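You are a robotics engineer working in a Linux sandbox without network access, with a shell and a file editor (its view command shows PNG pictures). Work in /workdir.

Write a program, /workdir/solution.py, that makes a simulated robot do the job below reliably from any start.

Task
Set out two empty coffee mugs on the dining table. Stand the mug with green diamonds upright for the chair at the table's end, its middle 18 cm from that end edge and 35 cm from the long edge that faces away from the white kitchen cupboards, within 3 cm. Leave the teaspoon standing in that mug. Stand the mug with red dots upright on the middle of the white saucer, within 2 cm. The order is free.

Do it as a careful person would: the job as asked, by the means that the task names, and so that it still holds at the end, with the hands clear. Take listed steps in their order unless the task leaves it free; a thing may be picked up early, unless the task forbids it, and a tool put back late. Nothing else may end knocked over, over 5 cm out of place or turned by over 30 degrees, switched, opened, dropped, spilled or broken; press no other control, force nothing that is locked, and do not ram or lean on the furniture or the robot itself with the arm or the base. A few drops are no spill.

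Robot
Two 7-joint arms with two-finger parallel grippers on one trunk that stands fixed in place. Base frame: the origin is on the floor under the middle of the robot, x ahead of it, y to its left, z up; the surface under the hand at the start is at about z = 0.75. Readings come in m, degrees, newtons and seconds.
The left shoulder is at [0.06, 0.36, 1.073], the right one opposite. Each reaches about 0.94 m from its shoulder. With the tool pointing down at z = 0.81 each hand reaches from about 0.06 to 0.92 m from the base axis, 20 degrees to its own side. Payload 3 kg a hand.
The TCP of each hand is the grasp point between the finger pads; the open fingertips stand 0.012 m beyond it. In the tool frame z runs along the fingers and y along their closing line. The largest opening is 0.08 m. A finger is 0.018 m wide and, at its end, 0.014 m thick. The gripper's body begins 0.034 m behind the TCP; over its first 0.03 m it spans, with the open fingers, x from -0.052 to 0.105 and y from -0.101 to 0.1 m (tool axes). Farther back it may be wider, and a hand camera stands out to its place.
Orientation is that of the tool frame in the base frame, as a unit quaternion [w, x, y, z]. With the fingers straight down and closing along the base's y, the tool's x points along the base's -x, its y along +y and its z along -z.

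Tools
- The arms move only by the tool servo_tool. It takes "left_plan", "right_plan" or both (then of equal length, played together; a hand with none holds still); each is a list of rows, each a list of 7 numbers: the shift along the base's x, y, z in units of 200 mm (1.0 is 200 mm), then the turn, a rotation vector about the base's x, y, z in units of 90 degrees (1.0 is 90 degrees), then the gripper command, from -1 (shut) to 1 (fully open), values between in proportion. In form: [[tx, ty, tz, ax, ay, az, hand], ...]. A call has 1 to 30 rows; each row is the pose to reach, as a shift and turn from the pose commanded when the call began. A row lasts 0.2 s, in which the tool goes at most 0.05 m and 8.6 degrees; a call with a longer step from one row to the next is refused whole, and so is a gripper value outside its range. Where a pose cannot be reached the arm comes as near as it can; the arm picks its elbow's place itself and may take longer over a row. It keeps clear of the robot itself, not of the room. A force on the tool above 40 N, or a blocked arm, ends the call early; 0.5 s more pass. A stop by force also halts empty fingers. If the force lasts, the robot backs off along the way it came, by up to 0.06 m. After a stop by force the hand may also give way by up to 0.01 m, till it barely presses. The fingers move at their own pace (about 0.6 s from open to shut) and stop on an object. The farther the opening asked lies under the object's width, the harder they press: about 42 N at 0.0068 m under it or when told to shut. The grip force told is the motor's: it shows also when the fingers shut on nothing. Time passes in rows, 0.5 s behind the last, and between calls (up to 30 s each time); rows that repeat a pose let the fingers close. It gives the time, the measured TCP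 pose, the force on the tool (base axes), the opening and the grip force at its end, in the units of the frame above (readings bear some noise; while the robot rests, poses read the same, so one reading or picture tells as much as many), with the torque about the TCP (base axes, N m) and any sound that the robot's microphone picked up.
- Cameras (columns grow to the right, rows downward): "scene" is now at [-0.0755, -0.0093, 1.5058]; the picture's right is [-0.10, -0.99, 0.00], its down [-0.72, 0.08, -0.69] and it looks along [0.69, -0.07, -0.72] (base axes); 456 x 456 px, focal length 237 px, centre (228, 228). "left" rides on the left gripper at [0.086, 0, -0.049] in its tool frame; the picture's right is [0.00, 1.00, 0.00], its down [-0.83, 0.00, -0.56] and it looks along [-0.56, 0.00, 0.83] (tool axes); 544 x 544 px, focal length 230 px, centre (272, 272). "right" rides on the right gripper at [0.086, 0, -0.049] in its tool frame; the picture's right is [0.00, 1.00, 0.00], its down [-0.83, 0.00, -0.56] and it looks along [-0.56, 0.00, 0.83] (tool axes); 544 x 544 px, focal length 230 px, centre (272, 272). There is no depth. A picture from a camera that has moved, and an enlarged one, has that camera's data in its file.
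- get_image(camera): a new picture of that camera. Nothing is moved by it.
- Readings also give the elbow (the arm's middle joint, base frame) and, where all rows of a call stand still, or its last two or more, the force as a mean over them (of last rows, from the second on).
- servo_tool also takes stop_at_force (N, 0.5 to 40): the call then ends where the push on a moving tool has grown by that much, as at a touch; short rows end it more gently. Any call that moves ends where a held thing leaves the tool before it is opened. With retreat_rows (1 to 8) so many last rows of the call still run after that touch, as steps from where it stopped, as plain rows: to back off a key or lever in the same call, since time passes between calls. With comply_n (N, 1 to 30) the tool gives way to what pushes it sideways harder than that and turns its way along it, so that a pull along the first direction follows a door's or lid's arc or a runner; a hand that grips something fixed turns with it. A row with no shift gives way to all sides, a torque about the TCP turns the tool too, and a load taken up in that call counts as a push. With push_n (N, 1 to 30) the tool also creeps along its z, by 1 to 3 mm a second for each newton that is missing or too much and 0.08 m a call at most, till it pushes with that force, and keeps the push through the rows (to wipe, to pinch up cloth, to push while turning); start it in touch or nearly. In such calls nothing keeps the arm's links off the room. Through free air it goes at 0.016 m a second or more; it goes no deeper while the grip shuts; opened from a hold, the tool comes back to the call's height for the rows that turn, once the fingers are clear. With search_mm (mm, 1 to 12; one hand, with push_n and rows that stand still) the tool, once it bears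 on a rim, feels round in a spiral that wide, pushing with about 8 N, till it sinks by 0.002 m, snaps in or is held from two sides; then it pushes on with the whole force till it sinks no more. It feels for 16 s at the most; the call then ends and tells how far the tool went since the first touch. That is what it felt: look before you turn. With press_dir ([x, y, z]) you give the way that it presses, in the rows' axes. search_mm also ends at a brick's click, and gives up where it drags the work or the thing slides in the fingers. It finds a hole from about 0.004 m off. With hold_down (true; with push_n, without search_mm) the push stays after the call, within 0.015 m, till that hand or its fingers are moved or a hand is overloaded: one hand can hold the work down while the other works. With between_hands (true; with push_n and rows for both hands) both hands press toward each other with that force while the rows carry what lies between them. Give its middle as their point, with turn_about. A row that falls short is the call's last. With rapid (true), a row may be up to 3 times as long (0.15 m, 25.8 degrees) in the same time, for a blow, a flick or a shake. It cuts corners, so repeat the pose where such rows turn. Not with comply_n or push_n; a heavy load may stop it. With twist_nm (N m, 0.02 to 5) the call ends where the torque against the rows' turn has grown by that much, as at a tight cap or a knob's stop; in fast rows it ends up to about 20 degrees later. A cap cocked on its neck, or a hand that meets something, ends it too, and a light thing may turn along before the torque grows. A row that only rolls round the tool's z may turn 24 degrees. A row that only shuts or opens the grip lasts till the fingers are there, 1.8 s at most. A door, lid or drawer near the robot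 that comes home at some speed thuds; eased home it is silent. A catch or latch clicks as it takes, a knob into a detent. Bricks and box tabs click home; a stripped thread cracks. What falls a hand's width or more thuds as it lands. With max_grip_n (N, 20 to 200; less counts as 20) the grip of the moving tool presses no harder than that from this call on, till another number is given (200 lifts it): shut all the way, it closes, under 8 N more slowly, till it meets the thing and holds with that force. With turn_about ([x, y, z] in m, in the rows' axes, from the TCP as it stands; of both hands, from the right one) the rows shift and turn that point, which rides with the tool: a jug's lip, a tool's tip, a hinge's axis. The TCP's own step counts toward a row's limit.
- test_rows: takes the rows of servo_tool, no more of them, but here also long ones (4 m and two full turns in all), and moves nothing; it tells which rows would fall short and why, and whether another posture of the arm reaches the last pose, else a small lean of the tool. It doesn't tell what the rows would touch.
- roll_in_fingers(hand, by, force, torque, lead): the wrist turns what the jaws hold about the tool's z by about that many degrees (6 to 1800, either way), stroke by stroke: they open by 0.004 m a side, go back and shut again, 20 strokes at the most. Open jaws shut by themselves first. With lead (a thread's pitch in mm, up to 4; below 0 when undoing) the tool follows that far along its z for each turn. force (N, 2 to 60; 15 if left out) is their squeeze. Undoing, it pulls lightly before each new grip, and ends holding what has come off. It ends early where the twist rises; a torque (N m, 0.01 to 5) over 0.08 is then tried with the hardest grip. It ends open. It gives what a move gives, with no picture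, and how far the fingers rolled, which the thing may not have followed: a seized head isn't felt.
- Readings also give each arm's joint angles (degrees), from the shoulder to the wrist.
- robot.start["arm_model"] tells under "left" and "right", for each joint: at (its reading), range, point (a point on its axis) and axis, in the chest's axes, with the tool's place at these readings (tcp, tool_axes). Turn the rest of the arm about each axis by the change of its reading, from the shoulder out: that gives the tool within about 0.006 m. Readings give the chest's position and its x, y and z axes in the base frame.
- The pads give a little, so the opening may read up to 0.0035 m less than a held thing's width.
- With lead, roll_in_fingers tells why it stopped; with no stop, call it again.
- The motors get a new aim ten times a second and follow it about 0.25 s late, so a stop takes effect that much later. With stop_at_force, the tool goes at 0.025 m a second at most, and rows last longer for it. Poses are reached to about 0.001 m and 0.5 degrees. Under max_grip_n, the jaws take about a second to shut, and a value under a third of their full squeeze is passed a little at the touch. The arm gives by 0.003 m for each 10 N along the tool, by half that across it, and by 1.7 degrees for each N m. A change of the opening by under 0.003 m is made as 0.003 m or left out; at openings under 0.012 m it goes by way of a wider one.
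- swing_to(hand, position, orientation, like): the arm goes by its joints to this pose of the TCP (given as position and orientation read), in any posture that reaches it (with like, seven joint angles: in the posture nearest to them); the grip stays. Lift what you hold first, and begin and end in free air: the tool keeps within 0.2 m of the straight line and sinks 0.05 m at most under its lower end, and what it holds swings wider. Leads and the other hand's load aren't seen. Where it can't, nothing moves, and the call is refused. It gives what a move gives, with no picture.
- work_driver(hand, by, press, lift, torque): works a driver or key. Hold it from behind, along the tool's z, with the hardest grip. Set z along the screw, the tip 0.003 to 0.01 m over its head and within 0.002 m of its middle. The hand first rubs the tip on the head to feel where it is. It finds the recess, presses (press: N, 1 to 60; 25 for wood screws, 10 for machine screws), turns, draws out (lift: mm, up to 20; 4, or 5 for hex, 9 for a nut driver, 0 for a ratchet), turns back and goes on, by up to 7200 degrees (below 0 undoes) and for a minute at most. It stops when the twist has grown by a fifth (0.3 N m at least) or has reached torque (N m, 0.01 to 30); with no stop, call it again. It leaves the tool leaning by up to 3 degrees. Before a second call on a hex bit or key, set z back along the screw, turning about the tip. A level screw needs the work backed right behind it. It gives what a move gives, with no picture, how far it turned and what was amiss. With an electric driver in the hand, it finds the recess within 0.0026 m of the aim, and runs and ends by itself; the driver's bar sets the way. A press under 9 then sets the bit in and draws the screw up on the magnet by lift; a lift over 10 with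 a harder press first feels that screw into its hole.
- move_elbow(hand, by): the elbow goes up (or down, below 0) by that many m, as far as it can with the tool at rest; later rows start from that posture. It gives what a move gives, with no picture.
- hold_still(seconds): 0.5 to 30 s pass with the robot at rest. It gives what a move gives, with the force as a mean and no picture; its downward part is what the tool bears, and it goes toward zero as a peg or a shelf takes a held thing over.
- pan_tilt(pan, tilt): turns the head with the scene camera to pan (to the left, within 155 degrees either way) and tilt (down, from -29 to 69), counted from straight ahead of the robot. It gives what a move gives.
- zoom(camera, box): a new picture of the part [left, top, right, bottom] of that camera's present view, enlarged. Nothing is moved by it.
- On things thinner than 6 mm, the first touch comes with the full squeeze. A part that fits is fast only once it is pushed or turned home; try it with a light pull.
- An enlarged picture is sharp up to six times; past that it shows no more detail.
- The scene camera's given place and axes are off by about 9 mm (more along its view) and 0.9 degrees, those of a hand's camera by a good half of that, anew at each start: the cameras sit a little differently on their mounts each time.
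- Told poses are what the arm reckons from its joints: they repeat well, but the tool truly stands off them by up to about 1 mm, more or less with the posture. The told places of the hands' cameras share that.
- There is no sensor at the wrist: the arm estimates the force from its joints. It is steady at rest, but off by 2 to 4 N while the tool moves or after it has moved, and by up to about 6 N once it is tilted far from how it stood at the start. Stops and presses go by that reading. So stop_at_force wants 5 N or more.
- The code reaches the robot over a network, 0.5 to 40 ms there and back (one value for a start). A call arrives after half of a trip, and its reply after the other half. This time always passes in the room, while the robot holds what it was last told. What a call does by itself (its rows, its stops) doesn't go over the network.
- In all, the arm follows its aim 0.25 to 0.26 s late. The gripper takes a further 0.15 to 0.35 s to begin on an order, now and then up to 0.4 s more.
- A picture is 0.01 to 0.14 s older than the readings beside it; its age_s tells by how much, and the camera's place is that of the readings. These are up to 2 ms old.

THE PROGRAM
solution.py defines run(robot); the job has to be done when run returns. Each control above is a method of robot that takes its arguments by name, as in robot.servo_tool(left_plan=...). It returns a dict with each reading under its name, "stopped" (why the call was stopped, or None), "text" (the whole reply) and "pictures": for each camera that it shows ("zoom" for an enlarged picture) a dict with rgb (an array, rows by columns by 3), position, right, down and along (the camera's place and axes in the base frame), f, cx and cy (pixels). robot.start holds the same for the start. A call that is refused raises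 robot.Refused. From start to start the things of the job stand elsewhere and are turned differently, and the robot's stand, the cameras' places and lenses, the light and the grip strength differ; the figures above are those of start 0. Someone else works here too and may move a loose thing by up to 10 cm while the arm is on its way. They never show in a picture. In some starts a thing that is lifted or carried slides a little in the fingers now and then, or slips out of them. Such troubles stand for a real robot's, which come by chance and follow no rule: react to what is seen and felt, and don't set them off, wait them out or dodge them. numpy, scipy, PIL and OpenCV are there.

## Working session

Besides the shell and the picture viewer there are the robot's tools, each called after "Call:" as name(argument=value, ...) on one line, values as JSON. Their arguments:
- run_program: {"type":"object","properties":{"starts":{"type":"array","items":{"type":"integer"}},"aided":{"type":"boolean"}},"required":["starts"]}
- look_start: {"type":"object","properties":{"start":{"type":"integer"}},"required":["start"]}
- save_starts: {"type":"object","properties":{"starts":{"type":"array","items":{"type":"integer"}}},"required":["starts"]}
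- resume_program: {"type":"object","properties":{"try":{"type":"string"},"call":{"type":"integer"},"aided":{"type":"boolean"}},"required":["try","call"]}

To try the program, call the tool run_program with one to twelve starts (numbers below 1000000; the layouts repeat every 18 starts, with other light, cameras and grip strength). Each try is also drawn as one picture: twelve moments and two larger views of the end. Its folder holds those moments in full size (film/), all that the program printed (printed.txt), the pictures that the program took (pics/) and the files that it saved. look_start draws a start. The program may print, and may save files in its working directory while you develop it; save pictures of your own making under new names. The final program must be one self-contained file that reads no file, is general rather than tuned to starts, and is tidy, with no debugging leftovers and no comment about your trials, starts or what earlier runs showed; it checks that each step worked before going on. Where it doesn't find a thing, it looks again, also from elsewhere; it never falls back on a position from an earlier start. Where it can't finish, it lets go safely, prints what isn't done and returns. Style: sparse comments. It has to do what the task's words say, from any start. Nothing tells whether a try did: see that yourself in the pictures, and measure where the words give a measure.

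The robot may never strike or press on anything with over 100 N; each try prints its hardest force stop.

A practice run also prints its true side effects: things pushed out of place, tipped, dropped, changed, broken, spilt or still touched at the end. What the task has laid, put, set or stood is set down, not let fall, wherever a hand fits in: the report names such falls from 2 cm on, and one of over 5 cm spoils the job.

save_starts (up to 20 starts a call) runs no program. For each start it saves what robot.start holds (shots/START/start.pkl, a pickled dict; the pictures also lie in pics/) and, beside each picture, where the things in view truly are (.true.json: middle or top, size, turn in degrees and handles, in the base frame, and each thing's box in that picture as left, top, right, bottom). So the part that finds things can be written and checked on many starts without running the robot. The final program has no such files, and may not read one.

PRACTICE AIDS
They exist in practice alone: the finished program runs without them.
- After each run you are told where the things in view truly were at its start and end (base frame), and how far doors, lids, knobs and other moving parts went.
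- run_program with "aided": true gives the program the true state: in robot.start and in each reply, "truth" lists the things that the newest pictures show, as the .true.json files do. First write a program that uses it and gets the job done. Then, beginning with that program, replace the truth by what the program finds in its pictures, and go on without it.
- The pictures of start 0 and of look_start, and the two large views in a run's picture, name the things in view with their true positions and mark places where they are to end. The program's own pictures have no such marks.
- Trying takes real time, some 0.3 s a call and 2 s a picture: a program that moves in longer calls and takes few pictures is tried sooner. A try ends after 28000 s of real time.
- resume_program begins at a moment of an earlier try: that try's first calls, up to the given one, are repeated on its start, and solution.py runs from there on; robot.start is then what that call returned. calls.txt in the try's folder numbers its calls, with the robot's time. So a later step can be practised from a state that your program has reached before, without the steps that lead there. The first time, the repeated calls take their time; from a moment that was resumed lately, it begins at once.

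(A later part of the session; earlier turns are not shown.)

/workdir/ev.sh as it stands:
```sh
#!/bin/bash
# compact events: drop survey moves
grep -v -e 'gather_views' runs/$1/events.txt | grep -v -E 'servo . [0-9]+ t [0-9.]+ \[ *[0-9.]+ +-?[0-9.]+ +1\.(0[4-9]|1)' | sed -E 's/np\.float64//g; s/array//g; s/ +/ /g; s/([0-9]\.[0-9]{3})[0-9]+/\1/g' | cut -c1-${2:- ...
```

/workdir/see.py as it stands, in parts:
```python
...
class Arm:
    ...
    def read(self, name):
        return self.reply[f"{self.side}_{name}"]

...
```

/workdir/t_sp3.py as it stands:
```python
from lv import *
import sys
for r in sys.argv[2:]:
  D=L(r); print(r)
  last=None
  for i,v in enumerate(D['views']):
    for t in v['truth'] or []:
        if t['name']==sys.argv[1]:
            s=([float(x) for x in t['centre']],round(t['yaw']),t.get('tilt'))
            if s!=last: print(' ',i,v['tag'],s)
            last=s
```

Call:
run_program(starts=[91,92,94,95,96,97,98,100,101], aided=true)

```text
start 91: the program ran to its end; ended at 280 s after 142 calls; force stops 0; side effects: none; picture: runs/020_start91/film.png
truly, at the start (base frame, m): diamond mug middle [0.461, -0.18, 0.794], turned 0.0 degrees; east half dining table top top [0.96, 0.25, 0.75], turned -90.0 degrees; teaspoon middle [0.683, -0.079, 0.757], turned -35.0 degrees; dotted mug middle [0.708, 0.046, 0.794], turned 90.0 degrees; saucer middle [0.508, -0.003, 0.761], turned -123.0 degrees; kitchen scale tare button middle [0.814, 0.045, 0.769], slid to -0.0 (shut 0.0, open 0.002); drinking glass middle [0.75, 0.4, 0.795], turned -90.0 degrees; kitchen scale middle [0.9, 0.1, 0.759], turned -90.0 degrees
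truly, at the end (base frame, m): diamond mug middle [0.755, -0.274, 0.794], turned 4.0 degrees; east half dining table top top [0.96, 0.25, 0.75], turned -90.0 degrees; teaspoon middle [0.723, -0.249, 0.823], turned -54.0 degrees; dotted mug middle [0.513, 0.006, 0.802], turned 84.0 degrees; saucer middle [0.508, -0.003, 0.761], turned -123.0 degrees; drinking glass middle [0.75, 0.4, 0.795], turned -90.0 degrees
truly, parts that move: kitchen scale tare button slides from 0 (shut) to 2 (open) mm: -0 at the start, -0 to -0 on the way, -0 at the end; candle lighter gas slider slides from 0 (shut) to 12 (open) mm: 0 at the start, 0 to 0 on the way, 0 at the end; candle lighter igniter slides from 0 (shut) to 3 (open) mm: -0 at the start, -0 to -0 on the way, -0 at the end; soda maker head slides from 0 (shut) to 52 (open) mm: 0.2 at the start, 0.2 to 0.2 on the way, 0.2 at the end
dotte 1l; lay_s 3r; diamo 3r; stand 1r; Done.

start 92: the program ran to its end; ended at 252 s after 142 calls; force stops 0; side effects: none; picture: runs/020_start92/film.png
truly, at the start (base frame, m): diamond mug middle [0.525, -0.129, 0.794], turned 0.0 degrees; east half dining table top top [0.96, 0.35, 0.75], turned -90.0 degrees; teaspoon middle [0.67, 0.029, 0.757], turned -46.0 degrees; dotted mug middle [0.687, 0.243, 0.794], turned 90.0 degrees; saucer middle [0.478, 0.092, 0.761], turned 41.0 degrees; drinking glass middle [0.75, 0.5, 0.795], turned -90.0 degrees; kitchen scale tare button middle [0.814, 0.145, 0.769], slid to -0.0 (shut 0.0, open 0.002)
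truly, at the end (base frame, m): diamond mug middle [0.763, -0.17, 0.794], turned -3.0 degrees; east half dining table top top [0.96, 0.35, 0.75], turned -90.0 degrees; teaspoon middle [0.734, -0.142, 0.823], turned -59.0 degrees; dotted mug middle [0.481, 0.101, 0.802], turned 82.0 degrees; saucer middle [0.478, 0.092, 0.761], turned 41.0 degrees; drinking glass middle [0.75, 0.5, 0.795], turned -90.0 degrees
truly, parts that move: kitchen scale tare button slides from 0 (shut) to 2 (open) mm: -0 at the start, -0 to -0 on the way, -0 at the end; candle lighter igniter slides from 0 (shut) to 3 (open) mm: -0 at the start, -0 to -0 on the way, -0 at the end; candle lighter gas slider slides from 0 (shut) to 12 (open) mm: 0 at the start, 0 to 0 on the way, 0 at the end; soda maker head slides from 0 (shut) to 52 (open) mm: 0.2 at the start, 0.2 to 0.2 on the way, 0.2 at the end; soda maker gas button slides from 0 (shut) to 8 (open) mm: -0 at the start, -0 to -0 on the way, -0 at the end
dotte 0l; diamo 0r; lay_s 2l; stand 1r; Done.

start 94: the program ran to its end; ended at 401 s after 171 calls; force stops 0; side effects: none; picture: runs/020_start94/film.png
truly, at the start (base frame, m): diamond mug middle [0.544, -0.145, 0.794], turned 0.0 degrees; east half dining table top top [0.96, 0.3, 0.75], turned -90.0 degrees; teaspoon middle [0.745, -0.056, 0.757], turned 96.0 degrees; dotted mug middle [0.738, 0.131, 0.794], turned 90.0 degrees; saucer middle [0.535, 0.026, 0.761], turned 14.0 degrees; kitchen scale tare button middle [0.814, 0.095, 0.769], slid to -0.0 (shut 0.0, open 0.002); drinking glass middle [0.85, -0.03, 0.795], turned -90.0 degrees; kitchen scale middle [0.9, 0.15, 0.759], turned -90.0 degrees; soda maker head middle [1.044, -0.06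, 1.047], slid to 0.0002 (shut 0.0, open 0.052)
truly, at the end (base frame, m): diamond mug middle [0.763, -0.225, 0.794], turned 3.0 degrees; east half dining table top top [0.96, 0.3, 0.75], turned -90.0 degrees; teaspoon middle [0.742, -0.199, 0.822], turned -92.0 degrees; dotted mug middle [0.535, 0.034, 0.802], turned 82.0 degrees; saucer middle [0.535, 0.026, 0.761], turned 14.0 degrees; drinking glass middle [0.75, 0.45, 0.795], turned -90.0 degrees; candle lighter igniter middle [0.749, 0.622, 0.889], slid to -0.0 (shut 0.0, open 0.003)
truly, parts that move: kitchen scale tare button slides from 0 (shut) to 2 (open) mm: -0 at the start, -0 to -0 on the way, -0 at the end; soda maker head slides from 0 (shut) to 52 (open) mm: 0.2 at the start, 0.2 to 0.2 on the way, 0.2 at the end; candle lighter gas slider slides from 0 (shut) to 12 (open) mm: 0 at the start, 0 to 0 on the way, 0 at the end; candle lighter igniter slides from 0 (shut) to 3 (open) mm: -0 at the start, -0 to -0 on the way, -0 at the end
dotte 1l; diamo 0r; lay_s 7r; stand 2r; Done.

start 95: the program ran to its end; ended at 187 s after 112 calls; force stops 0; side effects: none; picture: runs/020_start95/film.png
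truly, at the start (base frame, m): diamond mug middle [0.629, -0.252, 0.794], turned 0.0 degrees; east half dining table top top [0.91, 0.3, 0.75], turned -90.0 degrees; teaspoon middle [0.642, -0.051, 0.757], turned -76.0 degrees; dotted mug middle [0.688, 0.158, 0.794], turned 90.0 degrees; saucer middle [0.412, 0.058, 0.761], turned 179.0 degrees; kitchen scale tare button middle [0.764, 0.095, 0.769], slid to -0.0 (shut 0.0, open 0.002); drinking glass middle [0.8, -0.03, 0.795], turned -90.0 degrees; kitchen scale middle [0.85, 0.15, 0.759], turned -90.0 degrees; cardamom bun middle [0.889, -0.227, 0.775]; cardamom bun middle [0.928, -0.294, 0.774]; bun basket middle [0.93, -0.25, 0.774], turned -90.0 degrees; soda maker head middle [0.994, -0.059, 1.047], slid to 0.0002 (shut 0.0, open 0.052)
truly, at the end (base frame, m): diamond mug middle [0.709, -0.22, 0.794], turned -6.0 degrees; east half dining table top top [0.91, 0.3, 0.75], turned -90.0 degrees; teaspoon middle [0.689, -0.189, 0.824], turned -81.0 degrees; dotted mug middle [0.415, 0.068, 0.802], turned 89.0 degrees; saucer middle [0.412, 0.058, 0.761], turned 178.0 degrees; drinking glass middle [0.7, 0.45, 0.795], turned -90.0 degrees; candle lighter igniter middle [0.699, 0.622, 0.889], slid to -0.0 (shut 0.0, open 0.003); candle lighter gas slider middle [0.679, 0.619, 0.842], slid to 0.0 (shut 0.0, open 0.012)
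truly, parts that move: kitchen scale tare button slides from 0 (shut) to 2 (open) mm: -0 at the start, -0 to -0 on the way, -0 at the end; soda maker head slides from 0 (shut) to 52 (open) mm: 0.2 at the start, 0.2 to 0.2 on the way, 0.2 at the end; candle lighter igniter slides from 0 (shut) to 3 (open) mm: -0 at the start, -0 to -0 on the way, -0 at the end; candle lighter gas slider slides from 0 (shut) to 12 (open) mm: 0 at the start, 0 to 0 on the way, 0 at the end; soda maker gas button slides from 0 (shut) to 8 (open) mm: -0 at the start, -0 to -0 on the way, -0 at the end
dotte 0l; diamo 0r; stand 1r; Done.

start 96: the program ran to its end; ended at 453 s after 233 calls; force stops 0; side effects: none; picture: runs/020_start96/film.png
truly, at the start (base frame, m): diamond mug middle [0.61, -0.125, 0.794], turned 0.0 degrees; east half dining table top top [0.91, 0.35, 0.75], turned -90.0 degrees; teaspoon middle [0.668, 0.104, 0.757], turned -66.0 degrees; dotted mug middle [0.673, 0.263, 0.794], turned 90.0 degrees; saucer middle [0.501, 0.264, 0.761], turned 31.0 degrees; drinking glass middle [0.7, 0.5, 0.795], turned -90.0 degrees; kitchen scale tare button middle [0.764, 0.145, 0.769], slid to -0.0 (shut 0.0, open 0.002); candle lighter igniter middle [0.699, 0.672, 0.889], slid to -0.0 (shut 0.0, open 0.003); candle lighter gas slider middle [0.68, 0.669, 0.842], slid to 0.0 (shut 0.0, open 0.012); kitchen scale middle [0.85, 0.2, 0.759], turned -90.0 degrees; spruce mug middle [0.852, 0.466, 0.794], turned -120.0 degrees; drinking glass middle [0.8, 0.02, 0.795], turned -90.0 degrees; cardamom bun middle [0.889, -0.177, 0.775]; candle lighter middle [0.717, 0.624, 0.817], turned -70.0 degrees
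truly, at the end (base frame, m): diamond mug middle [0.716, -0.172, 0.794], turned 0.0 degrees; east half dining table top top [0.91, 0.35, 0.75], turned -90.0 degrees; teaspoon middle [0.684, -0.146, 0.824], turned -62.0 degrees; dotted mug middle [0.498, 0.271, 0.802], turned 91.0 degrees; saucer middle [0.501, 0.264, 0.761], turned 31.0 degrees; drinking glass middle [0.7, 0.5, 0.795], turned -90.0 degrees
truly, parts that move: kitchen scale tare button slides from 0 (shut) to 2 (open) mm: -0 at the start, -0 to -0 on the way, -0 at the end; candle lighter igniter slides from 0 (shut) to 3 (open) mm: -0 at the start, -0 to -0 on the way, -0 at the end; candle lighter gas slider slides from 0 (shut) to 12 (open) mm: 0 at the start, 0 to 0 on the way, 0 at the end; soda maker head slides from 0 (shut) to 52 (open) mm: 0.2 at the start, 0.2 to 0.2 on the way, 0.2 at the end
dotte 0l; diamo 0r; lay_s 2l; stand 2r; Looking again: stopped in row 4 (right hand): the held thing left the tool; the commanded pose is now the measured one
stand 4r; Looking again: stopped in row 4 (right hand): the held thing left the tool; the commanded pose is now the measured one
lay_s 1r; stand 2r; Done.

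start 97: the program ran to its end; ended at 261 s after 142 calls; force stops 0; side effects: none; picture: runs/020_start97/film.png
truly, at the start (base frame, m): diamond mug middle [0.5, -0.09, 0.794], turned 0.0 degrees; east half dining table top top [1.01, 0.35, 0.75], turned -90.0 degrees; teaspoon middle [0.742, 0.056, 0.757], turned -91.0 degrees; dotted mug middle [0.763, 0.243, 0.794], turned 90.0 degrees; saucer middle [0.584, 0.142, 0.761], turned -55.0 degrees; kitchen scale tare button middle [0.864, 0.145, 0.769], slid to -0.0 (shut 0.0, open 0.002); drinking glass middle [0.8, 0.5, 0.795], turned -90.0 degrees; drinking glass middle [0.9, 0.02, 0.795], turned -90.0 degrees; kitchen scale middle [0.95, 0.2, 0.759], turned -90.0 degrees
truly, at the end (base frame, m): diamond mug middle [0.81, -0.172, 0.794], turned -2.0 degrees; east half dining table top top [1.01, 0.35, 0.75], turned -90.0 degrees; teaspoon middle [0.799, -0.141, 0.823], turned -105.0 degrees; dotted mug middle [0.579, 0.153, 0.802], turned 92.0 degrees; saucer middle [0.584, 0.142, 0.761], turned -55.0 degrees
truly, parts that move: kitchen scale tare button slides from 0 (shut) to 2 (open) mm: -0 at the start, -0 to -0 on the way, -0 at the end; soda maker head slides from 0 (shut) to 52 (open) mm: 0.2 at the start, 0.2 to 0.2 on the way, 0.2 at the end; candle lighter igniter slides from 0 (shut) to 3 (open) mm: -0 at the start, -0 to -0 on the way, -0 at the end; candle lighter gas slider slides from 0 (shut) to 12 (open) mm: 0 at the start, 0 to 0 on the way, 0 at the end; soda maker gas button slides from 0 (shut) to 8 (open) mm: -0 at the start, -0 to -0 on the way, -0 at the end
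dotte 0l; lay_s 2r; diamo 1r; stand 0r; Done.

start 98: the program ran to its end; ended at 422 s after 235 calls; force stops 0; side effects: none; picture: runs/020_start98/film.png
truly, at the start (base frame, m): diamond mug middle [0.52, -0.05, 0.794], turned 0.0 degrees; east half dining table top top [0.91, 0.3, 0.75], turned -90.0 degrees; teaspoon middle [0.619, -0.059, 0.757], turned 82.0 degrees; dotted mug middle [0.681, 0.094, 0.794], turned 90.0 degrees; saucer middle [0.488, 0.125, 0.761], turned 19.0 degrees; drinking glass middle [0.7, 0.45, 0.795], turned -90.0 degrees
truly, at the end (base frame, m): diamond mug middle [0.715, -0.222, 0.794], turned 0.0 degrees; east half dining table top top [0.91, 0.3, 0.75], turned -90.0 degrees; teaspoon middle [0.684, -0.195, 0.823], turned -58.0 degrees; dotted mug middle [0.483, 0.135, 0.802], turned 91.0 degrees; saucer middle [0.488, 0.125, 0.761], turned 19.0 degrees; drinking glass middle [0.7, 0.45, 0.795], turned -90.0 degrees; candle lighter igniter middle [0.699, 0.622, 0.889], slid to -0.0 (shut 0.0, open 0.003); candle lighter gas slider middle [0.68, 0.619, 0.842], slid to 0.0 (shut 0.0, open 0.012)
truly, parts that move: candle lighter igniter slides from 0 (shut) to 3 (open) mm: -0 at the start, -0 to -0 on the way, -0 at the end; candle lighter gas slider slides from 0 (shut) to 12 (open) mm: 0 at the start, 0 to 0 on the way, 0 at the end; kitchen scale tare button slides from 0 (shut) to 2 (open) mm: -0 at the start, -0 to -0 on the way, -0 at the end; soda maker head slides from 0 (shut) to 52 (open) mm: 0.2 at the start, 0.2 to 0.2 on the way, 0.2 at the end; soda maker gas button slides from 0 (shut) to 8 (open) mm: -0 at the start, -0 to -0 on the way, -0 at the end
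dotte 0r; diamo 0r; lay_s 1r; stand 1r; Looking again: stopped in row 4 (right hand): the held thing left the tool; the commanded pose is now the measured one
lay_s 0l; Looking again: stopped in row 3 (left hand): the held thing left the tool; the commanded pose is now the measured one
lay_s 0l; stand 1r; Done.

start 100: the program ran to its end; ended at 361 s after 173 calls; force stops 0; side effects: none; picture: runs/020_start100/film.png
truly, at the start (base frame, m): diamond mug middle [0.627, -0.265, 0.794], turned 0.0 degrees; east half dining table top top [1.01, 0.25, 0.75], turned -90.0 degrees; teaspoon middle [0.78, -0.08, 0.757], turned -90.0 degrees; dotted mug middle [0.731, 0.145, 0.794], turned 90.0 degrees; saucer middle [0.52, 0.034, 0.761], turned 159.0 degrees
truly, at the end (base frame, m): diamond mug middle [0.813, -0.273, 0.794], turned -5.0 degrees; east half dining table top top [1.01, 0.25, 0.75], turned -90.0 degrees; teaspoon middle [0.803, -0.252, 0.817], turned -86.0 degrees; dotted mug middle [0.527, 0.041, 0.802], turned 82.0 degrees; saucer middle [0.52, 0.034, 0.761], turned 159.0 degrees
truly, parts that move: candle lighter igniter slides from 0 (shut) to 3 (open) mm: -0 at the start, -0 to -0 on the way, -0 at the end; candle lighter gas slider slides from 0 (shut) to 12 (open) mm: 0 at the start, 0 to 0 on the way, 0 at the end; kitchen scale tare button slides from 0 (shut) to 2 (open) mm: -0 at the start, -0 to -0 on the way, -0 at the end; soda maker head slides from 0 (shut) to 52 (open) mm: 0.2 at the start, 0.2 to 0.2 on the way, 0.2 at the end; soda maker gas button slides from 0 (shut) to 8 (open) mm: -0 at the start, -0 to -0 on the way, -0 at the end
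dotte 0l; diamo 0r; lay_s 4r; Looking again: the fingers do not hold what they should
lay_s 2r; stand 1r; Done.

start 101: the program ran to its end; ended at 334 s after 158 calls; force stops 0; side effects: none; picture: runs/020_start101/film.png
truly, at the start (base frame, m): diamond mug middle [0.592, -0.181, 0.794], turned 0.0 degrees; east half dining table top top [0.96, 0.3, 0.75], turned -90.0 degrees; teaspoon middle [0.696, -0.113, 0.757], turned 180.0 degrees; dotted mug middle [0.675, 0.032, 0.794], turned 90.0 degrees; saucer middle [0.524, 0.012, 0.761], turned 96.0 degrees; kitchen scale tare button middle [0.814, 0.095, 0.769], slid to -0.0 (shut 0.0, open 0.002)
truly, at the end (base frame, m): diamond mug middle [0.763, -0.223, 0.794], turned 2.0 degrees; east half dining table top top [0.96, 0.3, 0.75], turned -90.0 degrees; teaspoon middle [0.742, -0.194, 0.824], turned -84.0 degrees; dotted mug middle [0.528, 0.019, 0.802], turned 82.0 degrees; saucer middle [0.524, 0.012, 0.761], turned 96.0 degrees; drinking glass middle [0.75, 0.45, 0.795], turned -90.0 degrees; candle lighter igniter middle [0.749, 0.622, 0.889], slid to -0.0 (shut 0.0, open 0.003)
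truly, parts that move: kitchen scale tare button slides from 0 (shut) to 2 (open) mm: -0 at the start, -0 to -0 on the way, -0 at the end; candle lighter gas slider slides from 0 (shut) to 12 (open) mm: 0 at the start, 0 to 0 on the way, 0 at the end; candle lighter igniter slides from 0 (shut) to 3 (open) mm: -0 at the start, -0 to -0 on the way, -0 at the end; soda maker head slides from 0 (shut) to 52 (open) mm: 0.2 at the start, 0.2 to 0.2 on the way, 0.2 at the end
dotte 0l; diamo 0r; lay_s 5r; stand 1r; Done.
```

Call:
run_program(starts=[102,103,104,105,106,107,90,93,99], aided=true)

```text
start 102: the program ran to its end; ended at 610 s after 283 calls; force stops 0; side effects: none; picture: runs/021_start102/film.png
truly, at the start (base frame, m): diamond mug middle [0.512, -0.206, 0.794], turned 0.0 degrees; east half dining table top top [1.01, 0.3, 0.75], turned -90.0 degrees; teaspoon middle [0.79, 0.002, 0.757], turned 99.0 degrees; dotted mug middle [0.723, 0.155, 0.794], turned 90.0 degrees; saucer middle [0.521, 0.23, 0.761], turned 119.0 degrees
truly, at the end (base frame, m): diamond mug middle [0.815, -0.222, 0.794], turned -9.0 degrees; east half dining table top top [1.01, 0.3, 0.75], turned -90.0 degrees; teaspoon middle [0.794, -0.192, 0.824], turned -82.0 degrees; dotted mug middle [0.511, 0.234, 0.802], turned 103.0 degrees; saucer middle [0.521, 0.23, 0.761], turned 119.0 degrees
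truly, parts that move: candle lighter igniter slides from 0 (shut) to 3 (open) mm: -0 at the start, -0 to -0 on the way, -0 at the end; candle lighter gas slider slides from 0 (shut) to 12 (open) mm: 0 at the start, 0 to 0 on the way, 0 at the end; kitchen scale tare button slides from 0 (shut) to 2 (open) mm: -0 at the start, -0 to -0 on the way, -0 at the end; soda maker head slides from 0 (shut) to 52 (open) mm: 0.2 at the start, 0.2 to 0.2 on the way, 0.2 at the end; soda maker gas button slides from 0 (shut) to 8 (open) mm: -0 at the start, -0 to -0 on the way, -0 at the end
dotte 0l; IMP a mug was not found standing; diamo 0r; lay_s 5r; Looking again: the fingers do not hold what they should
lay_s 2r; stand 2r; Looking again: the spoon has turned in the fingers
lay_s 0r; stand 5r; Done.

start 103: the program ran to its end; ended at 1105 s after 434 calls; force stops 0; side effects: none; picture: runs/021_start103/film.png
truly, at the start (base frame, m): diamond mug middle [0.574, -0.126, 0.794], turned 0.0 degrees; east half dining table top top [0.91, 0.35, 0.75], turned -90.0 degrees; teaspoon middle [0.7, 0.103, 0.757], turned 87.0 degrees; dotted mug middle [0.631, 0.262, 0.794], turned 90.0 degrees; saucer middle [0.481, 0.064, 0.761], turned -170.0 degrees; kitchen scale tare button middle [0.764, 0.145, 0.769], slid to -0.0 (shut 0.0, open 0.002)
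truly, at the end (base frame, m): diamond mug middle [0.716, -0.171, 0.794], turned 7.0 degrees; east half dining table top top [0.91, 0.35, 0.75], turned -90.0 degrees; teaspoon middle [0.687, -0.154, 0.818], turned -45.0 degrees; dotted mug middle [0.487, 0.072, 0.802], turned 82.0 degrees; saucer middle [0.481, 0.064, 0.761], turned -170.0 degrees; drinking glass middle [0.7, 0.5, 0.795], turned -90.0 degrees
truly, parts that move: kitchen scale tare button slides from 0 (shut) to 2 (open) mm: -0 at the start, -0 to -0 on the way, -0 at the end; candle lighter gas slider slides from 0 (shut) to 12 (open) mm: 0 at the start, 0 to 0 on the way, 0 at the end; soda maker head slides from 0 (shut) to 52 (open) mm: 0.2 at the start, 0.2 to 0.2 on the way, 0.2 at the end; soda maker gas button slides from 0 (shut) to 8 (open) mm: -0 at the start, -0 to -0 on the way, -0 at the end; candle lighter igniter slides from 0 (shut) to 3 (open) mm: -0 at the start, -0 to -0 on the way, -0 at the end
dotte 0l; diamo 0r; lay_s 11l; stand 2l; Looking again: stopped in row 13 (left hand): the held thing left the tool; the commanded pose is now the measured one
lay_s 6l; stand 1r; Looking again: stopped in row 5 (right hand): the held thing left the tool; the commanded pose is now the measured one
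lay_s 3l; stand 5r; Looking again: the spoon is not where it was seen
lay_s 2l; lay_s 2l; stand 5r; Done.

start 104: the program ran to its end; ended at 329 s after 193 calls; force stops 0; side effects: none; picture: runs/021_start104/film.png
truly, at the start (base frame, m): diamond mug middle [0.682, -0.16, 0.794], turned 0.0 degrees; east half dining table top top [0.96, 0.3, 0.75], turned -90.0 degrees; teaspoon middle [0.701, 0.088, 0.757], turned -135.0 degrees; dotted mug middle [0.72, 0.277, 0.794], turned 90.0 degrees; saucer middle [0.48, -0.103, 0.761], turned 95.0 degrees; drinking glass middle [0.75, 0.45, 0.795], turned -90.0 degrees; kitchen scale tare button middle [0.814, 0.095, 0.769], slid to -0.0 (shut 0.0, open 0.002)
truly, at the end (base frame, m): diamond mug middle [0.76, -0.218, 0.794], turned -8.0 degrees; east half dining table top top [0.96, 0.3, 0.75], turned -90.0 degrees; teaspoon middle [0.739, -0.187, 0.823], turned -80.0 degrees; dotted mug middle [0.482, -0.095, 0.802], turned 94.0 degrees; saucer middle [0.48, -0.103, 0.761], turned 95.0 degrees; drinking glass middle [0.75, 0.45, 0.795], turned -90.0 degrees; candle lighter igniter middle [0.749, 0.622, 0.889], slid to -0.0 (shut 0.0, open 0.003)
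truly, parts that move: kitchen scale tare button slides from 0 (shut) to 2 (open) mm: -0 at the start, -0 to -0 on the way, -0 at the end; candle lighter igniter slides from 0 (shut) to 3 (open) mm: -0 at the start, -0 to -0 on the way, -0 at the end; candle lighter gas slider slides from 0 (shut) to 12 (open) mm: 0 at the start, 0 to 0 on the way, 0 at the end; soda maker head slides from 0 (shut) to 52 (open) mm: 0.2 at the start, 0.2 to 0.2 on the way, 0.2 at the end; coffee mill crank turns from 0 (shut) to 360 (open) degrees: 0 at the start, 0 to 0 on the way, 0 at the end
dotte 0l; Looking again: the mug is not where it was seen
dotte 2l; diamo 0r; lay_s 1r; stand 2r; dotte 0l; Done.

start 105: the program ran to its end; ended at 265 s after 144 calls; force stops 0; side effects: none; picture: runs/021_start105/film.png
truly, at the start (base frame, m): diamond mug middle [0.57, -0.145, 0.794], turned 0.0 degrees; east half dining table top top [1.01, 0.25, 0.75], turned -90.0 degrees; teaspoon middle [0.761, -0.115, 0.757], turned 171.0 degrees; dotted mug middle [0.748, 0.154, 0.794], turned 90.0 degrees; saucer middle [0.571, 0.059, 0.761], turned 17.0 degrees
truly, at the end (base frame, m): diamond mug middle [0.815, -0.269, 0.794], turned 8.0 degrees; east half dining table top top [1.01, 0.25, 0.75], turned -90.0 degrees; teaspoon middle [0.796, -0.246, 0.82], turned -85.0 degrees; dotted mug middle [0.567, 0.067, 0.802], turned 91.0 degrees; saucer middle [0.571, 0.059, 0.761], turned 17.0 degrees
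truly, parts that move: candle lighter igniter slides from 0 (shut) to 3 (open) mm: -0 at the start, -0 to -0 on the way, -0 at the end; candle lighter gas slider slides from 0 (shut) to 12 (open) mm: 0 at the start, 0 to 0 on the way, 0 at the end; kitchen scale tare button slides from 0 (shut) to 2 (open) mm: -0 at the start, -0 to -0 on the way, -0 at the end; soda maker head slides from 0 (shut) to 52 (open) mm: 0.2 at the start, 0.2 to 0.2 on the way, 0.2 at the end; soda maker gas button slides from 0 (shut) to 8 (open) mm: -0 at the start, -0 to -0 on the way, -0 at the end
dotte 0l; diamo 0r; lay_s 2r; stand 1r; Done.

start 106: the program ran to its end; ended at 289 s after 143 calls; force stops 0; side effects: none; picture: runs/021_start106/film.png
truly, at the start (base frame, m): diamond mug middle [0.623, -0.266, 0.794], turned 0.0 degrees; east half dining table top top [0.96, 0.25, 0.75], turned -90.0 degrees; teaspoon middle [0.718, -0.047, 0.757], turned 74.0 degrees; dotted mug middle [0.729, 0.11, 0.794], turned 90.0 degrees; saucer middle [0.502, 0.038, 0.761], turned 63.0 degrees; kitchen scale tare button middle [0.814, 0.045, 0.769], slid to -0.0 (shut 0.0, open 0.002); drinking glass middle [0.75, 0.4, 0.795], turned -90.0 degrees; kitchen scale middle [0.9, 0.1, 0.759], turned -90.0 degrees; drinking glass middle [0.85, -0.08, 0.795], turned -90.0 degrees; spruce mug middle [0.902, 0.366, 0.794], turned -120.0 degrees
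truly, at the end (base frame, m): diamond mug middle [0.765, -0.272, 0.794], turned -3.0 degrees; east half dining table top top [0.96, 0.25, 0.75], turned -90.0 degrees; teaspoon middle [0.734, -0.244, 0.823], turned -63.0 degrees; dotted mug middle [0.505, 0.045, 0.802], turned 82.0 degrees; saucer middle [0.502, 0.038, 0.761], turned 63.0 degrees; drinking glass middle [0.75, 0.4, 0.795], turned -90.0 degrees
truly, parts that move: kitchen scale tare button slides from 0 (shut) to 2 (open) mm: -0 at the start, -0 to -0 on the way, -0 at the end; candle lighter igniter slides from 0 (shut) to 3 (open) mm: -0 at the start, -0 to -0 on the way, -0 at the end; candle lighter gas slider slides from 0 (shut) to 12 (open) mm: 0 at the start, 0 to 0 on the way, 0 at the end; soda maker head slides from 0 (shut) to 52 (open) mm: 0.2 at the start, 0.2 to 0.2 on the way, 0.2 at the end; soda maker gas button slides from 0 (shut) to 8 (open) mm: -0 at the start, -0 to -0 on the way, -0 at the end
dotte 0l; diamo 0r; lay_s 4l; stand 2r; Done.

start 107: the program ran to its end; ended at 248 s after 142 calls; force stops 0; side effects: none; picture: runs/021_start107/film.png
truly, at the start (base frame, m): diamond mug middle [0.606, -0.116, 0.794], turned 0.0 degrees; east half dining table top top [0.96, 0.3, 0.75], turned -90.0 degrees; teaspoon middle [0.686, 0.059, 0.757], turned 50.0 degrees; dotted mug middle [0.695, 0.255, 0.794], turned 90.0 degrees; saucer middle [0.528, 0.177, 0.761], turned -9.0 degrees; drinking glass middle [0.75, 0.45, 0.795], turned -90.0 degrees; drinking glass middle [0.85, -0.03, 0.795], turned -90.0 degrees; kitchen scale tare button middle [0.814, 0.095, 0.769], slid to -0.0 (shut 0.0, open 0.002); cardamom bun middle [0.939, -0.227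, 0.775]
truly, at the end (base frame, m): diamond mug middle [0.768, -0.222, 0.794], turned -2.0 degrees; east half dining table top top [0.96, 0.3, 0.75], turned -90.0 degrees; teaspoon middle [0.736, -0.195, 0.823], turned -64.0 degrees; dotted mug middle [0.532, 0.187, 0.802], turned 82.0 degrees; saucer middle [0.528, 0.177, 0.761], turned -9.0 degrees; drinking glass middle [0.75, 0.45, 0.795], turned -90.0 degrees; candle lighter igniter middle [0.749, 0.622, 0.889], slid to -0.0 (shut 0.0, open 0.003)
truly, parts that move: kitchen scale tare button slides from 0 (shut) to 2 (open) mm: -0 at the start, -0 to -0 on the way, -0 at the end; candle lighter igniter slides from 0 (shut) to 3 (open) mm: -0 at the start, -0 to -0 on the way, -0 at the end; candle lighter gas slider slides from 0 (shut) to 12 (open) mm: 0 at the start, 0 to 0 on the way, 0 at the end; soda maker head slides from 0 (shut) to 52 (open) mm: 0.2 at the start, 0.2 to 0.2 on the way, 0.2 at the end; soda maker gas button slides from 0 (shut) to 8 (open) mm: -0 at the start, -0 to -0 on the way, -0 at the end
dotte 0l; diamo 0r; lay_s 1l; stand 3r; Done.

start 90: the program ran to its end; ended at 873 s after 334 calls; force stops 0; side effects: none; picture: runs/021_start90/film.png
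truly, at the start (base frame, m): diamond mug middle [0.584, -0.192, 0.794], turned 0.0 degrees; east half dining table top top [0.96, 0.35, 0.75], turned -90.0 degrees; teaspoon middle [0.753, -0.03, 0.757], turned -77.0 degrees; dotted mug middle [0.67, 0.207, 0.794], turned 90.0 degrees; saucer middle [0.579, 0.038, 0.761], turned -63.0 degrees; kitchen scale tare button middle [0.814, 0.145, 0.769], slid to -0.0 (shut 0.0, open 0.002); drinking glass middle [0.75, 0.5, 0.795], turned -90.0 degrees; kitchen scale middle [0.9, 0.2, 0.759], turned -90.0 degrees; drinking glass middle [0.85, 0.02, 0.795], turned -90.0 degrees
truly, at the end (base frame, m): diamond mug middle [0.767, -0.172, 0.794], turned 9.0 degrees; east half dining table top top [0.96, 0.35, 0.75], turned -90.0 degrees; teaspoon middle [0.735, -0.149, 0.824], turned -54.0 degrees; dotted mug middle [0.571, 0.047, 0.802], turned 102.0 degrees; saucer middle [0.579, 0.038, 0.761], turned -63.0 degrees
truly, parts that move: kitchen scale tare button slides from 0 (shut) to 2 (open) mm: -0 at the start, -0 to -0 on the way, -0 at the end; soda maker head slides from 0 (shut) to 52 (open) mm: 0.2 at the start, 0.2 to 0.2 on the way, 0.2 at the end; candle lighter igniter slides from 0 (shut) to 3 (open) mm: -0 at the start, -0 to -0 on the way, -0 at the end; candle lighter gas slider slides from 0 (shut) to 12 (open) mm: 0 at the start, 0 to 0 on the way, 0 at the end; soda maker gas button slides from 0 (shut) to 8 (open) mm: -0 at the start, -0 to -0 on the way, -0 at the end
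dotte 0l; diamo 0l; Looking again: the mug is not where it was seen
diamo 0r; lay_s 4r; Looking again: the thing has moved
lay_s 4r; Looking again: the thing has moved
lay_s 4r; diamo 0r; stand 2r; Done.

start 93: the program ran to its end; ended at 532 s after 243 calls; force stops 0; side effects: none; picture: runs/021_start93/film.png
truly, at the start (base frame, m): diamond mug middle [0.663, -0.161, 0.794], turned 0.0 degrees; east half dining table top top [0.96, 0.3, 0.75], turned -90.0 degrees; teaspoon middle [0.77, -0.077, 0.757], turned 80.0 degrees; dotted mug middle [0.703, 0.086, 0.794], turned 90.0 degrees; saucer middle [0.483, 0.064, 0.761], turned 140.0 degrees; kitchen scale tare button middle [0.814, 0.095, 0.769], slid to -0.0 (shut 0.0, open 0.002)
truly, at the end (base frame, m): diamond mug middle [0.772, -0.225, 0.794], turned 3.0 degrees; east half dining table top top [0.96, 0.3, 0.75], turned -90.0 degrees; teaspoon middle [0.752, -0.198, 0.823], turned -102.0 degrees; dotted mug middle [0.489, 0.071, 0.802], turned 82.0 degrees; saucer middle [0.483, 0.064, 0.761], turned 140.0 degrees; drinking glass middle [0.75, 0.45, 0.795], turned -90.0 degrees
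truly, parts that move: kitchen scale tare button slides from 0 (shut) to 2 (open) mm: -0 at the start, -0 to -0 on the way, -0 at the end; candle lighter gas slider slides from 0 (shut) to 12 (open) mm: 0 at the start, 0 to 0 on the way, 0 at the end; candle lighter igniter slides from 0 (shut) to 3 (open) mm: -0 at the start, -0 to -0 on the way, -0 at the end; soda maker head slides from 0 (shut) to 52 (open) mm: 0.2 at the start, 0.2 to 0.2 on the way, 0.2 at the end
dotte 0l; diamo 0r; lay_s 6r; diamo 0r; stand 1r; Looking again: stopped in row 5 (right hand): the held thing left the tool; the commanded pose is now the measured one
stand 4r; Done.

start 99: the program ran to its end; ended at 435 s after 200 calls; force stops 0; side effects: none; picture: runs/021_start99/film.png
truly, at the start (base frame, m): diamond mug middle [0.695, -0.079, 0.794], turned 0.0 degrees; east half dining table top top [1.01, 0.35, 0.75], turned -90.0 degrees; teaspoon middle [0.819, 0.002, 0.757], turned 77.0 degrees; dotted mug middle [0.754, 0.323, 0.794], turned 90.0 degrees; saucer middle [0.622, 0.091, 0.761], turned -28.0 degrees; drinking glass middle [0.8, 0.5, 0.795], turned -90.0 degrees
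truly, at the end (base frame, m): diamond mug middle [0.816, -0.173, 0.794], turned 3.0 degrees; east half dining table top top [1.01, 0.35, 0.75], turned -90.0 degrees; teaspoon middle [0.796, -0.143, 0.824], turned -91.0 degrees; dotted mug middle [0.625, 0.101, 0.802], turned 82.0 degrees; saucer middle [0.622, 0.091, 0.761], turned -28.0 degrees
truly, parts that move: candle lighter igniter slides from 0 (shut) to 3 (open) mm: -0 at the start, -0 to -0 on the way, -0 at the end; candle lighter gas slider slides from 0 (shut) to 12 (open) mm: 0 at the start, 0 to 0 on the way, 0 at the end; kitchen scale tare button slides from 0 (shut) to 2 (open) mm: -0 at the start, -0 to -0 on the way, -0 at the end; soda maker head slides from 0 (shut) to 52 (open) mm: 0.2 at the start, 0.2 to 0.2 on the way, 0.2 at the end; soda maker gas button slides from 0 (shut) to 8 (open) mm: -0 at the start, -0 to -0 on the way, -0 at the end
dotte 0l; diamo 0r; lay_s 14r; diamo 0r; stand 2r; Done.
```

```bash
cd /workdir && python3 t_sp3.py teaspoon 020_start96 020_start98 020_start100; ./ev.sh 020_start100 150 | awk '/STEP lay/{n++} n==1' | grep -v -e plan_ -e elbow -e find_s | sed -n 1,14p; for s in 96 98; do grep -B2 'held thing left' runs/020_start$s/events.txt | grep servo | cut -c1-110; done
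```

```text
020_start96
  0 gather_views ([0.668, 0.104, 0.757], -66, 0)
  25 gather_views ([0.64, 0.043, 0.757], -60, 0)
  33 gather_views ([0.617, 0.081, 0.757], -62, 5)
  41 gather_views ([0.592, 0.102, 0.757], -68, 0)
  49 gather_views ([0.602, 0.037, 0.757], -60, 0)
  57 stand_spoon ([0.684, -0.147, 0.934], -60, 76)
  58 gather_views ([0.684, -0.146, 0.824], -62, 78)
020_start98
  0 gather_views ([0.619, -0.059, 0.757], 82, 0)
  25 gather_views ([0.55, -0.122, 0.757], -47, 0)
  33 gather_views ([0.469, -0.046, 0.757], -45, 18)
  41 gather_views ([0.51, -0.072, 0.757], -61, 5)
  49 gather_views ([0.559, -0.118, 0.757], -60, 5)
  57 stand_spoon ([0.686, -0.195, 0.929], -58, 76)
  58 gather_views ([0.684, -0.195, 0.823], -58, 76)
020_start100
  0 gather_views ([0.78, -0.08, 0.757], -90, 0)
  25 gather_views ([0.535, -0.162, 0.757], -31, 13)
  33 gather_views ([0.63, -0.202, 0.757], -52, 18)
  41 stand_spoon ([0.816, -0.254, 0.931], -106, 79)
  42 gather_views ([0.803, -0.252, 0.817], -86, 64)
STEP lay_spoon_aside
 servo r 13 t 175.6 [ 0.779 -0.133 0.864 -29.307 -21.831 0.351] w 0.062 F [-0.2, -1.3, -1.4] j [ 28 45 -11 88 -16 34 63] 
look 23 right pick
fit_spoon (Spoon(xy=([ 0.78, -0.08]), yaw=(270.0)), 0.484) 0.0s
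 servo r 8 t 179.0 [ 0.779 -0.127 0.795 -29.761 -22.087 -0.095] w 0.062 F [-1.0, -1.5, -0.1] j [ 29 53 -12 84 -16 30 66] 
look 24 right pick
fit_spoon (Spoon(xy=([ 0.78 , -0.081]), yaw=(273.0)), 0.462) 0.0s
 servo r 6 t 181.6 [ 0.783 -0.129 0.776 -27.51 -22.128 -0.167] w 0.062 F [-1.1, -1.7, 0.4] j [ 28 56 -11 83 -16 28 64] 
 servo r 8 t 183.7 [ 0.783 -0.128 0.765 -27.025 -22.1 -0.148] w 0.062 F [-1.3, 0.3, -0.4] j [ 28 57 -11 82 -17 28 64] 
 servo r 1 t 185.2 [ 0.783 -0.128 0.766 -26.47 -21.536 0.091] w 0.0 F [0.0, -1.7, 0.1] j [ 27 57 -10 82 -16 28 63] 
 servo r 1 t 186.6 [ 0.783 -0.128 0.766 -26.47 -21.536 0.091] w 0.062 F [0.0, -1.6, 0.1] j [ 27 57 -10 82 -16 28 63] 
SETBACK the fingers do not hold what they should
 servo r 10 t 193.0 [ 0.782 -0.128 1. -26.491 -21.562 -0.018] w 0.062 F [-0.7, -1.4, 0.0] j [ 28 34 -9 85 -14 47 56] 
SURVEY 6 ['spoon'] lying 0.68 standing None err [ 2. -10.] 10 [-3. -7.] 15
  servo r 3 t 218.9 [  0.625   0.065   0.78  120.935  29.963  -0.048] w 0.0065 F [2.4, -3.8, 1.4] j [ 34  56  
  servo r 5 t 220.5 [  0.625   0.066   0.822 121.02    5.031   0.051] w 0.0065 F [0.6, -2.4, 0.7] j [ 17  50  
  servo r 5 t 221.9 [  0.625   0.065   0.846 120.708 -13.691  -0.138] w 0.0 F [0.6, -2.5, -0.5] j [  4  51  37
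  servo r 1 t 223.0 [  0.625   0.065   0.846 120.708 -13.691  -0.138] w 0.0259 F [0.7, -2.5, -0.5] j [  4  51 
  servo r 3 t 277.2 [  0.617   0.062   0.873 119.533 -51.994  -0.188] w 0.0065 F [0.5, -2.4, -0.3] j [-17  65 
  servo r 5 t 278.8 [  0.617   0.061   0.96  119.527 -51.957   0.384] w 0.0065 F [1.7, -2.4, -1.1] j [-20  58 
  servo r 11 t 280.1 [  0.639  -0.006   0.96  119.346 -52.156   0.143] w 0.0 F [0.7, -3.5, -1.2] j [-27  58  6
  servo r 1 t 281.2 [  0.638  -0.006   0.961 119.346 -52.156   0.143] w 0.0259 F [-0.9, -2.7, -0.2] j [-27  58
  servo r 5 t 214.7 [  0.531  -0.102   0.874 132.732 -45.894  -0.089] w 0.0066 F [0.5, -1.6, -1.0] j [ -28   3
  servo r 1 t 215.4 [  0.53   -0.102   0.874 132.691 -45.937  -0.185] w 0.0066 F [1.3, -2.1, -0.5] j [ -28   3
  servo r 5 t 216.8 [  0.529  -0.103   0.927 132.67  -46.068   0.151] w 0.0 F [1.1, -2.1, -0.8] j [ -31   32  
  servo r 1 t 217.7 [  0.529  -0.103   0.927 132.67  -46.068   0.151] w 0.0261 F [1.0, -2.2, -0.9] j [ -31   3
  servo l 2 t 267.5 [  0.503  -0.079   0.772 -60.67    0.058   0.099] w 0.0056 F [1.0, 1.3, -1.4] j [ 36  40  
  servo l 1 t 268.6 [  0.503  -0.08    0.78  -61.181   0.215   0.139] w 0.0056 F [-0.7, -0.6, -0.4] j [ 36  39
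  servo l 3 t 269.8 [  0.545  -0.12    0.78  -59.902   0.214   0.141] w 0.0 F [-1.4, -0.5, -0.5] j [ 37  47   
  servo l 1 t 270.9 [  0.545  -0.12    0.78  -59.903   0.172   0.298] w 0.0548 F [-1.4, -0.5, -0.5] j [ 37  47
```

```bash
cd /workdir && cat > t_bowl.py <<'E'
import glob,re,collections
R=collections.defaultdict(list)
for f in sorted(glob.glob('runs/0[12]*/events.txt')):
    if f<'runs/016': continue
    L=open(f).read().split('\n')
    for k,l in enumerate(L):
        if l=='STEP lay_spoon_aside':
            seg=[]
            for m in L[k+1:]:
                if 'gather' in m: break
                seg.append(m)
            P=[(list(map(float,re.search(r'\[([^]]*)\]',l).group(1).split())),float(re.search(r' w (\S+)',l).group(1)),l) for l in seg if 'servo' in l]
            if len(P)<5 or P[3][0][2]>0.77: continue
            g=P[0][0]; best=None
            for m in reversed(L[max(0,k-60):k]):
                if m.startswith('plan_spoon_aside') and 'Hold' in m:
                    q=list(map(float,re.search(r'\[([^]]*)\]',m).group(1).split()))
                    if abs(q[0]-g[0])<.004 and abs(q[1]-g[1])<.004 and abs(q[3]-g[3])<2 and abs(q[4]-g[4])<2: best=m; break
            if not best: continue
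            a,p,fl,sk=re.search(r'along=(\S+), pitch=(\S+), flip=(\S+), skew=([^)]+)',best).groups()
            R[a,abs(float(sk))].append(f"{p}{fl[0]}:{P[4][1]*1e3:.0f}"+('!' if 'limit' in P[4][2] else '')+(f"({f.split('/')[1]})" if P[4][1]<0.0005 else ''))
for k in sorted(R): print(k,' '.join(R[k]))
E
python3 t_bowl.py; python3 t_sp3.py teaspoon 021_start102 021_start103 021_start90; python3 t_sp3.py 'dotted mug' 021_start104;  python3 t_sp3.py 'saucer' 021_start104; ./ev.sh 021_start104 130 | grep -E 'SURVEY|STEP|SETB'; grep -E "fit_spoon|find_spoon|SETB" runs/021_start90/events.txt | sed 's/np.float64//g' | cut -c1-110
```

```text
('-0.012', 0.0) 0T:6 15T:6 0T:6 0T:6 15T:6
('-0.025', 0.0) 0F:7 30T:7 -12T:6
('-0.04', 0.0) 30F:7 30F:7 -22T:8 30F:7 -22T:8 -12T:7 -12T:7 0T:7 0T:8 30F:7 -22T:7
('0.003', 0.0) 0F:5 0T:5 0F:5 0T:4 0T:5
('0.047', 0.0) 0T:27 0T:28 0F:28 0T:28 0T:27 0T:27 0T:26 0T:28 -22F:27 0F:27 0T:27 0T:27 15T:28
('0.047', 15.0) 30T:28 0T:6! 0F:28 0T:28 0T:28 15T:28 -12F:28 0F:28 0T:28 0T:6 0T:5 0F:28 0T:28 0F:28 0F:28 0T:28
('0.047', 30.0) 0T:6 0T:6 0F:29 0T:28 0T:28 0T:4 15F:28 0T:5 0F:28
('0.047', 45.0) 0T:28 -22T:28
('0.047', 60.0) -22T:28 -22T:0(020_start100) -12T:27 -22T:0(021_start102) 0T:5
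021_start102
  0 gather_views ([0.79, 0.002, 0.757], 99, 0)
  37 gather_views ([0.549, -0.019, 0.757], 102, 13)
  45 gather_views ([0.689, 0.011, 0.755], -62, 150)
  53 stand_spoon ([0.794, -0.194, 0.935], -109, 99)
  54 gather_views ([0.603, 0.041, 0.758], -80, 176)
  62 gather_views ([0.685, 0.051, 0.758], -72, 176)
  70 stand_spoon ([0.794, -0.192, 0.931], -81, 101)
  71 gather_views ([0.794, -0.192, 0.824], -82, 106)
021_start103
  0 gather_views ([0.7, 0.103, 0.757], 87, 0)
  37 gather_views ([0.6, 0.235, 0.757], 100, 0)
  51 gather_views ([0.649, -0.04, 0.757], 91, 18)
  65 gather_views ([0.519, -0.184, 0.757], -70, 18)
  73 gather_views ([0.563, -0.082, 0.757], -79, 13)
  81 gather_views ([0.527, -0.195, 0.757], -71, 13)
  88 pick ([0.435, -0.211, 0.757], -68, 18)
  103 gather_views ([0.52, -0.196, 0.757], -60, 18)
  117 gather_views ([0.52, -0.2, 0.757], -59, 18)
  125 stand_spoon ([0.687, -0.146, 0.933], -44, 79)
  126 gather_views ([0.687, -0.154, 0.818], -45, 65)
021_start90
  0 gather_views ([0.753, -0.03, 0.757], -77, 0)
  79 gather_views ([0.6, -0.239, 0.757], -60, 0)
  107 stand_spoon ([0.739, -0.151, 0.931], -61, 75)
  108 gather_views ([0.735, -0.149, 0.824], -54, 78)
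021_start104
  0 gather_views ([0.72, 0.277, 0.794], 90, 0)
  7 pick ([0.782, 0.299, 0.794], 89, 0)
  16 move_mug ([0.468, -0.096, 0.829], 97, 8)
  17 gather_views ([0.468, -0.096, 0.802], 102, 0)
  50 move_mug ([0.479, -0.093, 0.836], 94, 1)
  51 gather_views ([0.482, -0.095, 0.802], 94, 0)
021_start104
  0 gather_views ([0.48, -0.103, 0.761], 95, 0)
SURVEY 6 ['dotted', 'diamond', 'spoon'] lying 0.7 standing None err [245. 363.] 451 [-89. 59.] 107
STEP move_dotted
SETBACK the mug is not where it was seen
SURVEY 6 ['dotted', 'diamond', 'spoon'] lying 0.7 standing None err [307. 384.] 505 [-89. 59.] 107
STEP move_dotted
SURVEY 6 ['diamond', 'spoon'] lying 0.71 standing None err [-10. -10.] 15 [-89. 59.] 107
STEP move_diamond
SURVEY 6 ['spoon'] lying 0.71 standing None err [-9. -9.] 14 [-11. 4.] 12
STEP lay_spoon_aside
SURVEY 6 ['spoon'] lying 0.74 standing None err [ -9. -10.] 14 [-11. 4.] 12
STEP stand_spoon
SURVEY 6 ['dotted'] lying 0.4 standing 0.5 err [-11. -8.] 16 [-11. 4.] 12
STEP move_dotted
SURVEY 6 [] lying 0.4 standing 0.52 err [ 3. -9.] 9 [-12. 4.] 13
find_spoon Spoon(xy=array([ 0.754, -0.031]), yaw=(283.5)) 2.3s
find_spoon Spoon(xy=array([ 0.755, -0.031]), yaw=(283.5)) 2.3s
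find_spoon Spoon(xy=array([ 0.754, -0.031]), yaw=(283.5)) 3.6s
SETBACK the mug is not where it was seen
find_spoon Spoon(xy=array([ 0.754, -0.031]), yaw=(283.5)) 2.4s
find_spoon Spoon(xy=array([ 0.754, -0.031]), yaw=(284.25)) 3.2s
find_spoon Spoon(xy=array([ 0.754, -0.031]), yaw=(283.5)) 2.6s
find_spoon Spoon(xy=array([ 0.754, -0.031]), yaw=(284.25)) 3.7s
fit_spoon (Spoon(xy=array([ 0.754, -0.035]), yaw=(281.25)), 0.6265935947910053) 0.0s
fit_spoon (Spoon(xy=array([ 0.751, -0.025]), yaw=(282.75)), 0.5048942931728329) 0.0s
SETBACK the thing has moved
find_spoon Spoon(xy=array([ 0.754, -0.031]), yaw=(283.5)) 2.4s
find_spoon Spoon(xy=array([ 0.754, -0.03 ]), yaw=(284.25)) 3.4s
fit_spoon (Spoon(xy=array([ 0.755, -0.035]), yaw=(282.75)), 0.5892239929416263) 0.0s
fit_spoon (Spoon(xy=array([ 0.753, -0.025]), yaw=(282.75)), 0.6278340844760164) 0.0s
SETBACK the thing has moved
find_spoon Spoon(xy=array([ 0.754, -0.032]), yaw=(284.25)) 2.2s
find_spoon Spoon(xy=array([ 0.754, -0.032]), yaw=(283.5)) 3.2s
fit_spoon (Spoon(xy=array([ 0.754, -0.032]), yaw=(283.5)), 0.6374883421397106) 0.0s
fit_spoon (Spoon(xy=array([ 0.753, -0.031]), yaw=(282.75)), 0.5911209501573726) 0.0s
find_spoon Spoon(xy=array([ 0.602, -0.24 ]), yaw=(300.75)) 2.5s
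find_spoon Spoon(xy=array([ 0.603, -0.24 ]), yaw=(300.75)) 3.6s
find_spoon Spoon(xy=array([ 0.602, -0.239]), yaw=(300.0)) 2.6s
find_spoon Spoon(xy=array([ 0.602, -0.24 ]), yaw=(301.5)) 3.5s
fit_spoon (Spoon(xy=array([ 0.6  , -0.237]), yaw=(300.0)), 0.5382253434311134) 0.0s
fit_spoon (Spoon(xy=array([ 0.6  , -0.237]), yaw=(300.75)), 0.43182799156845797) 0.0s
find_spoon None 2.3s
```

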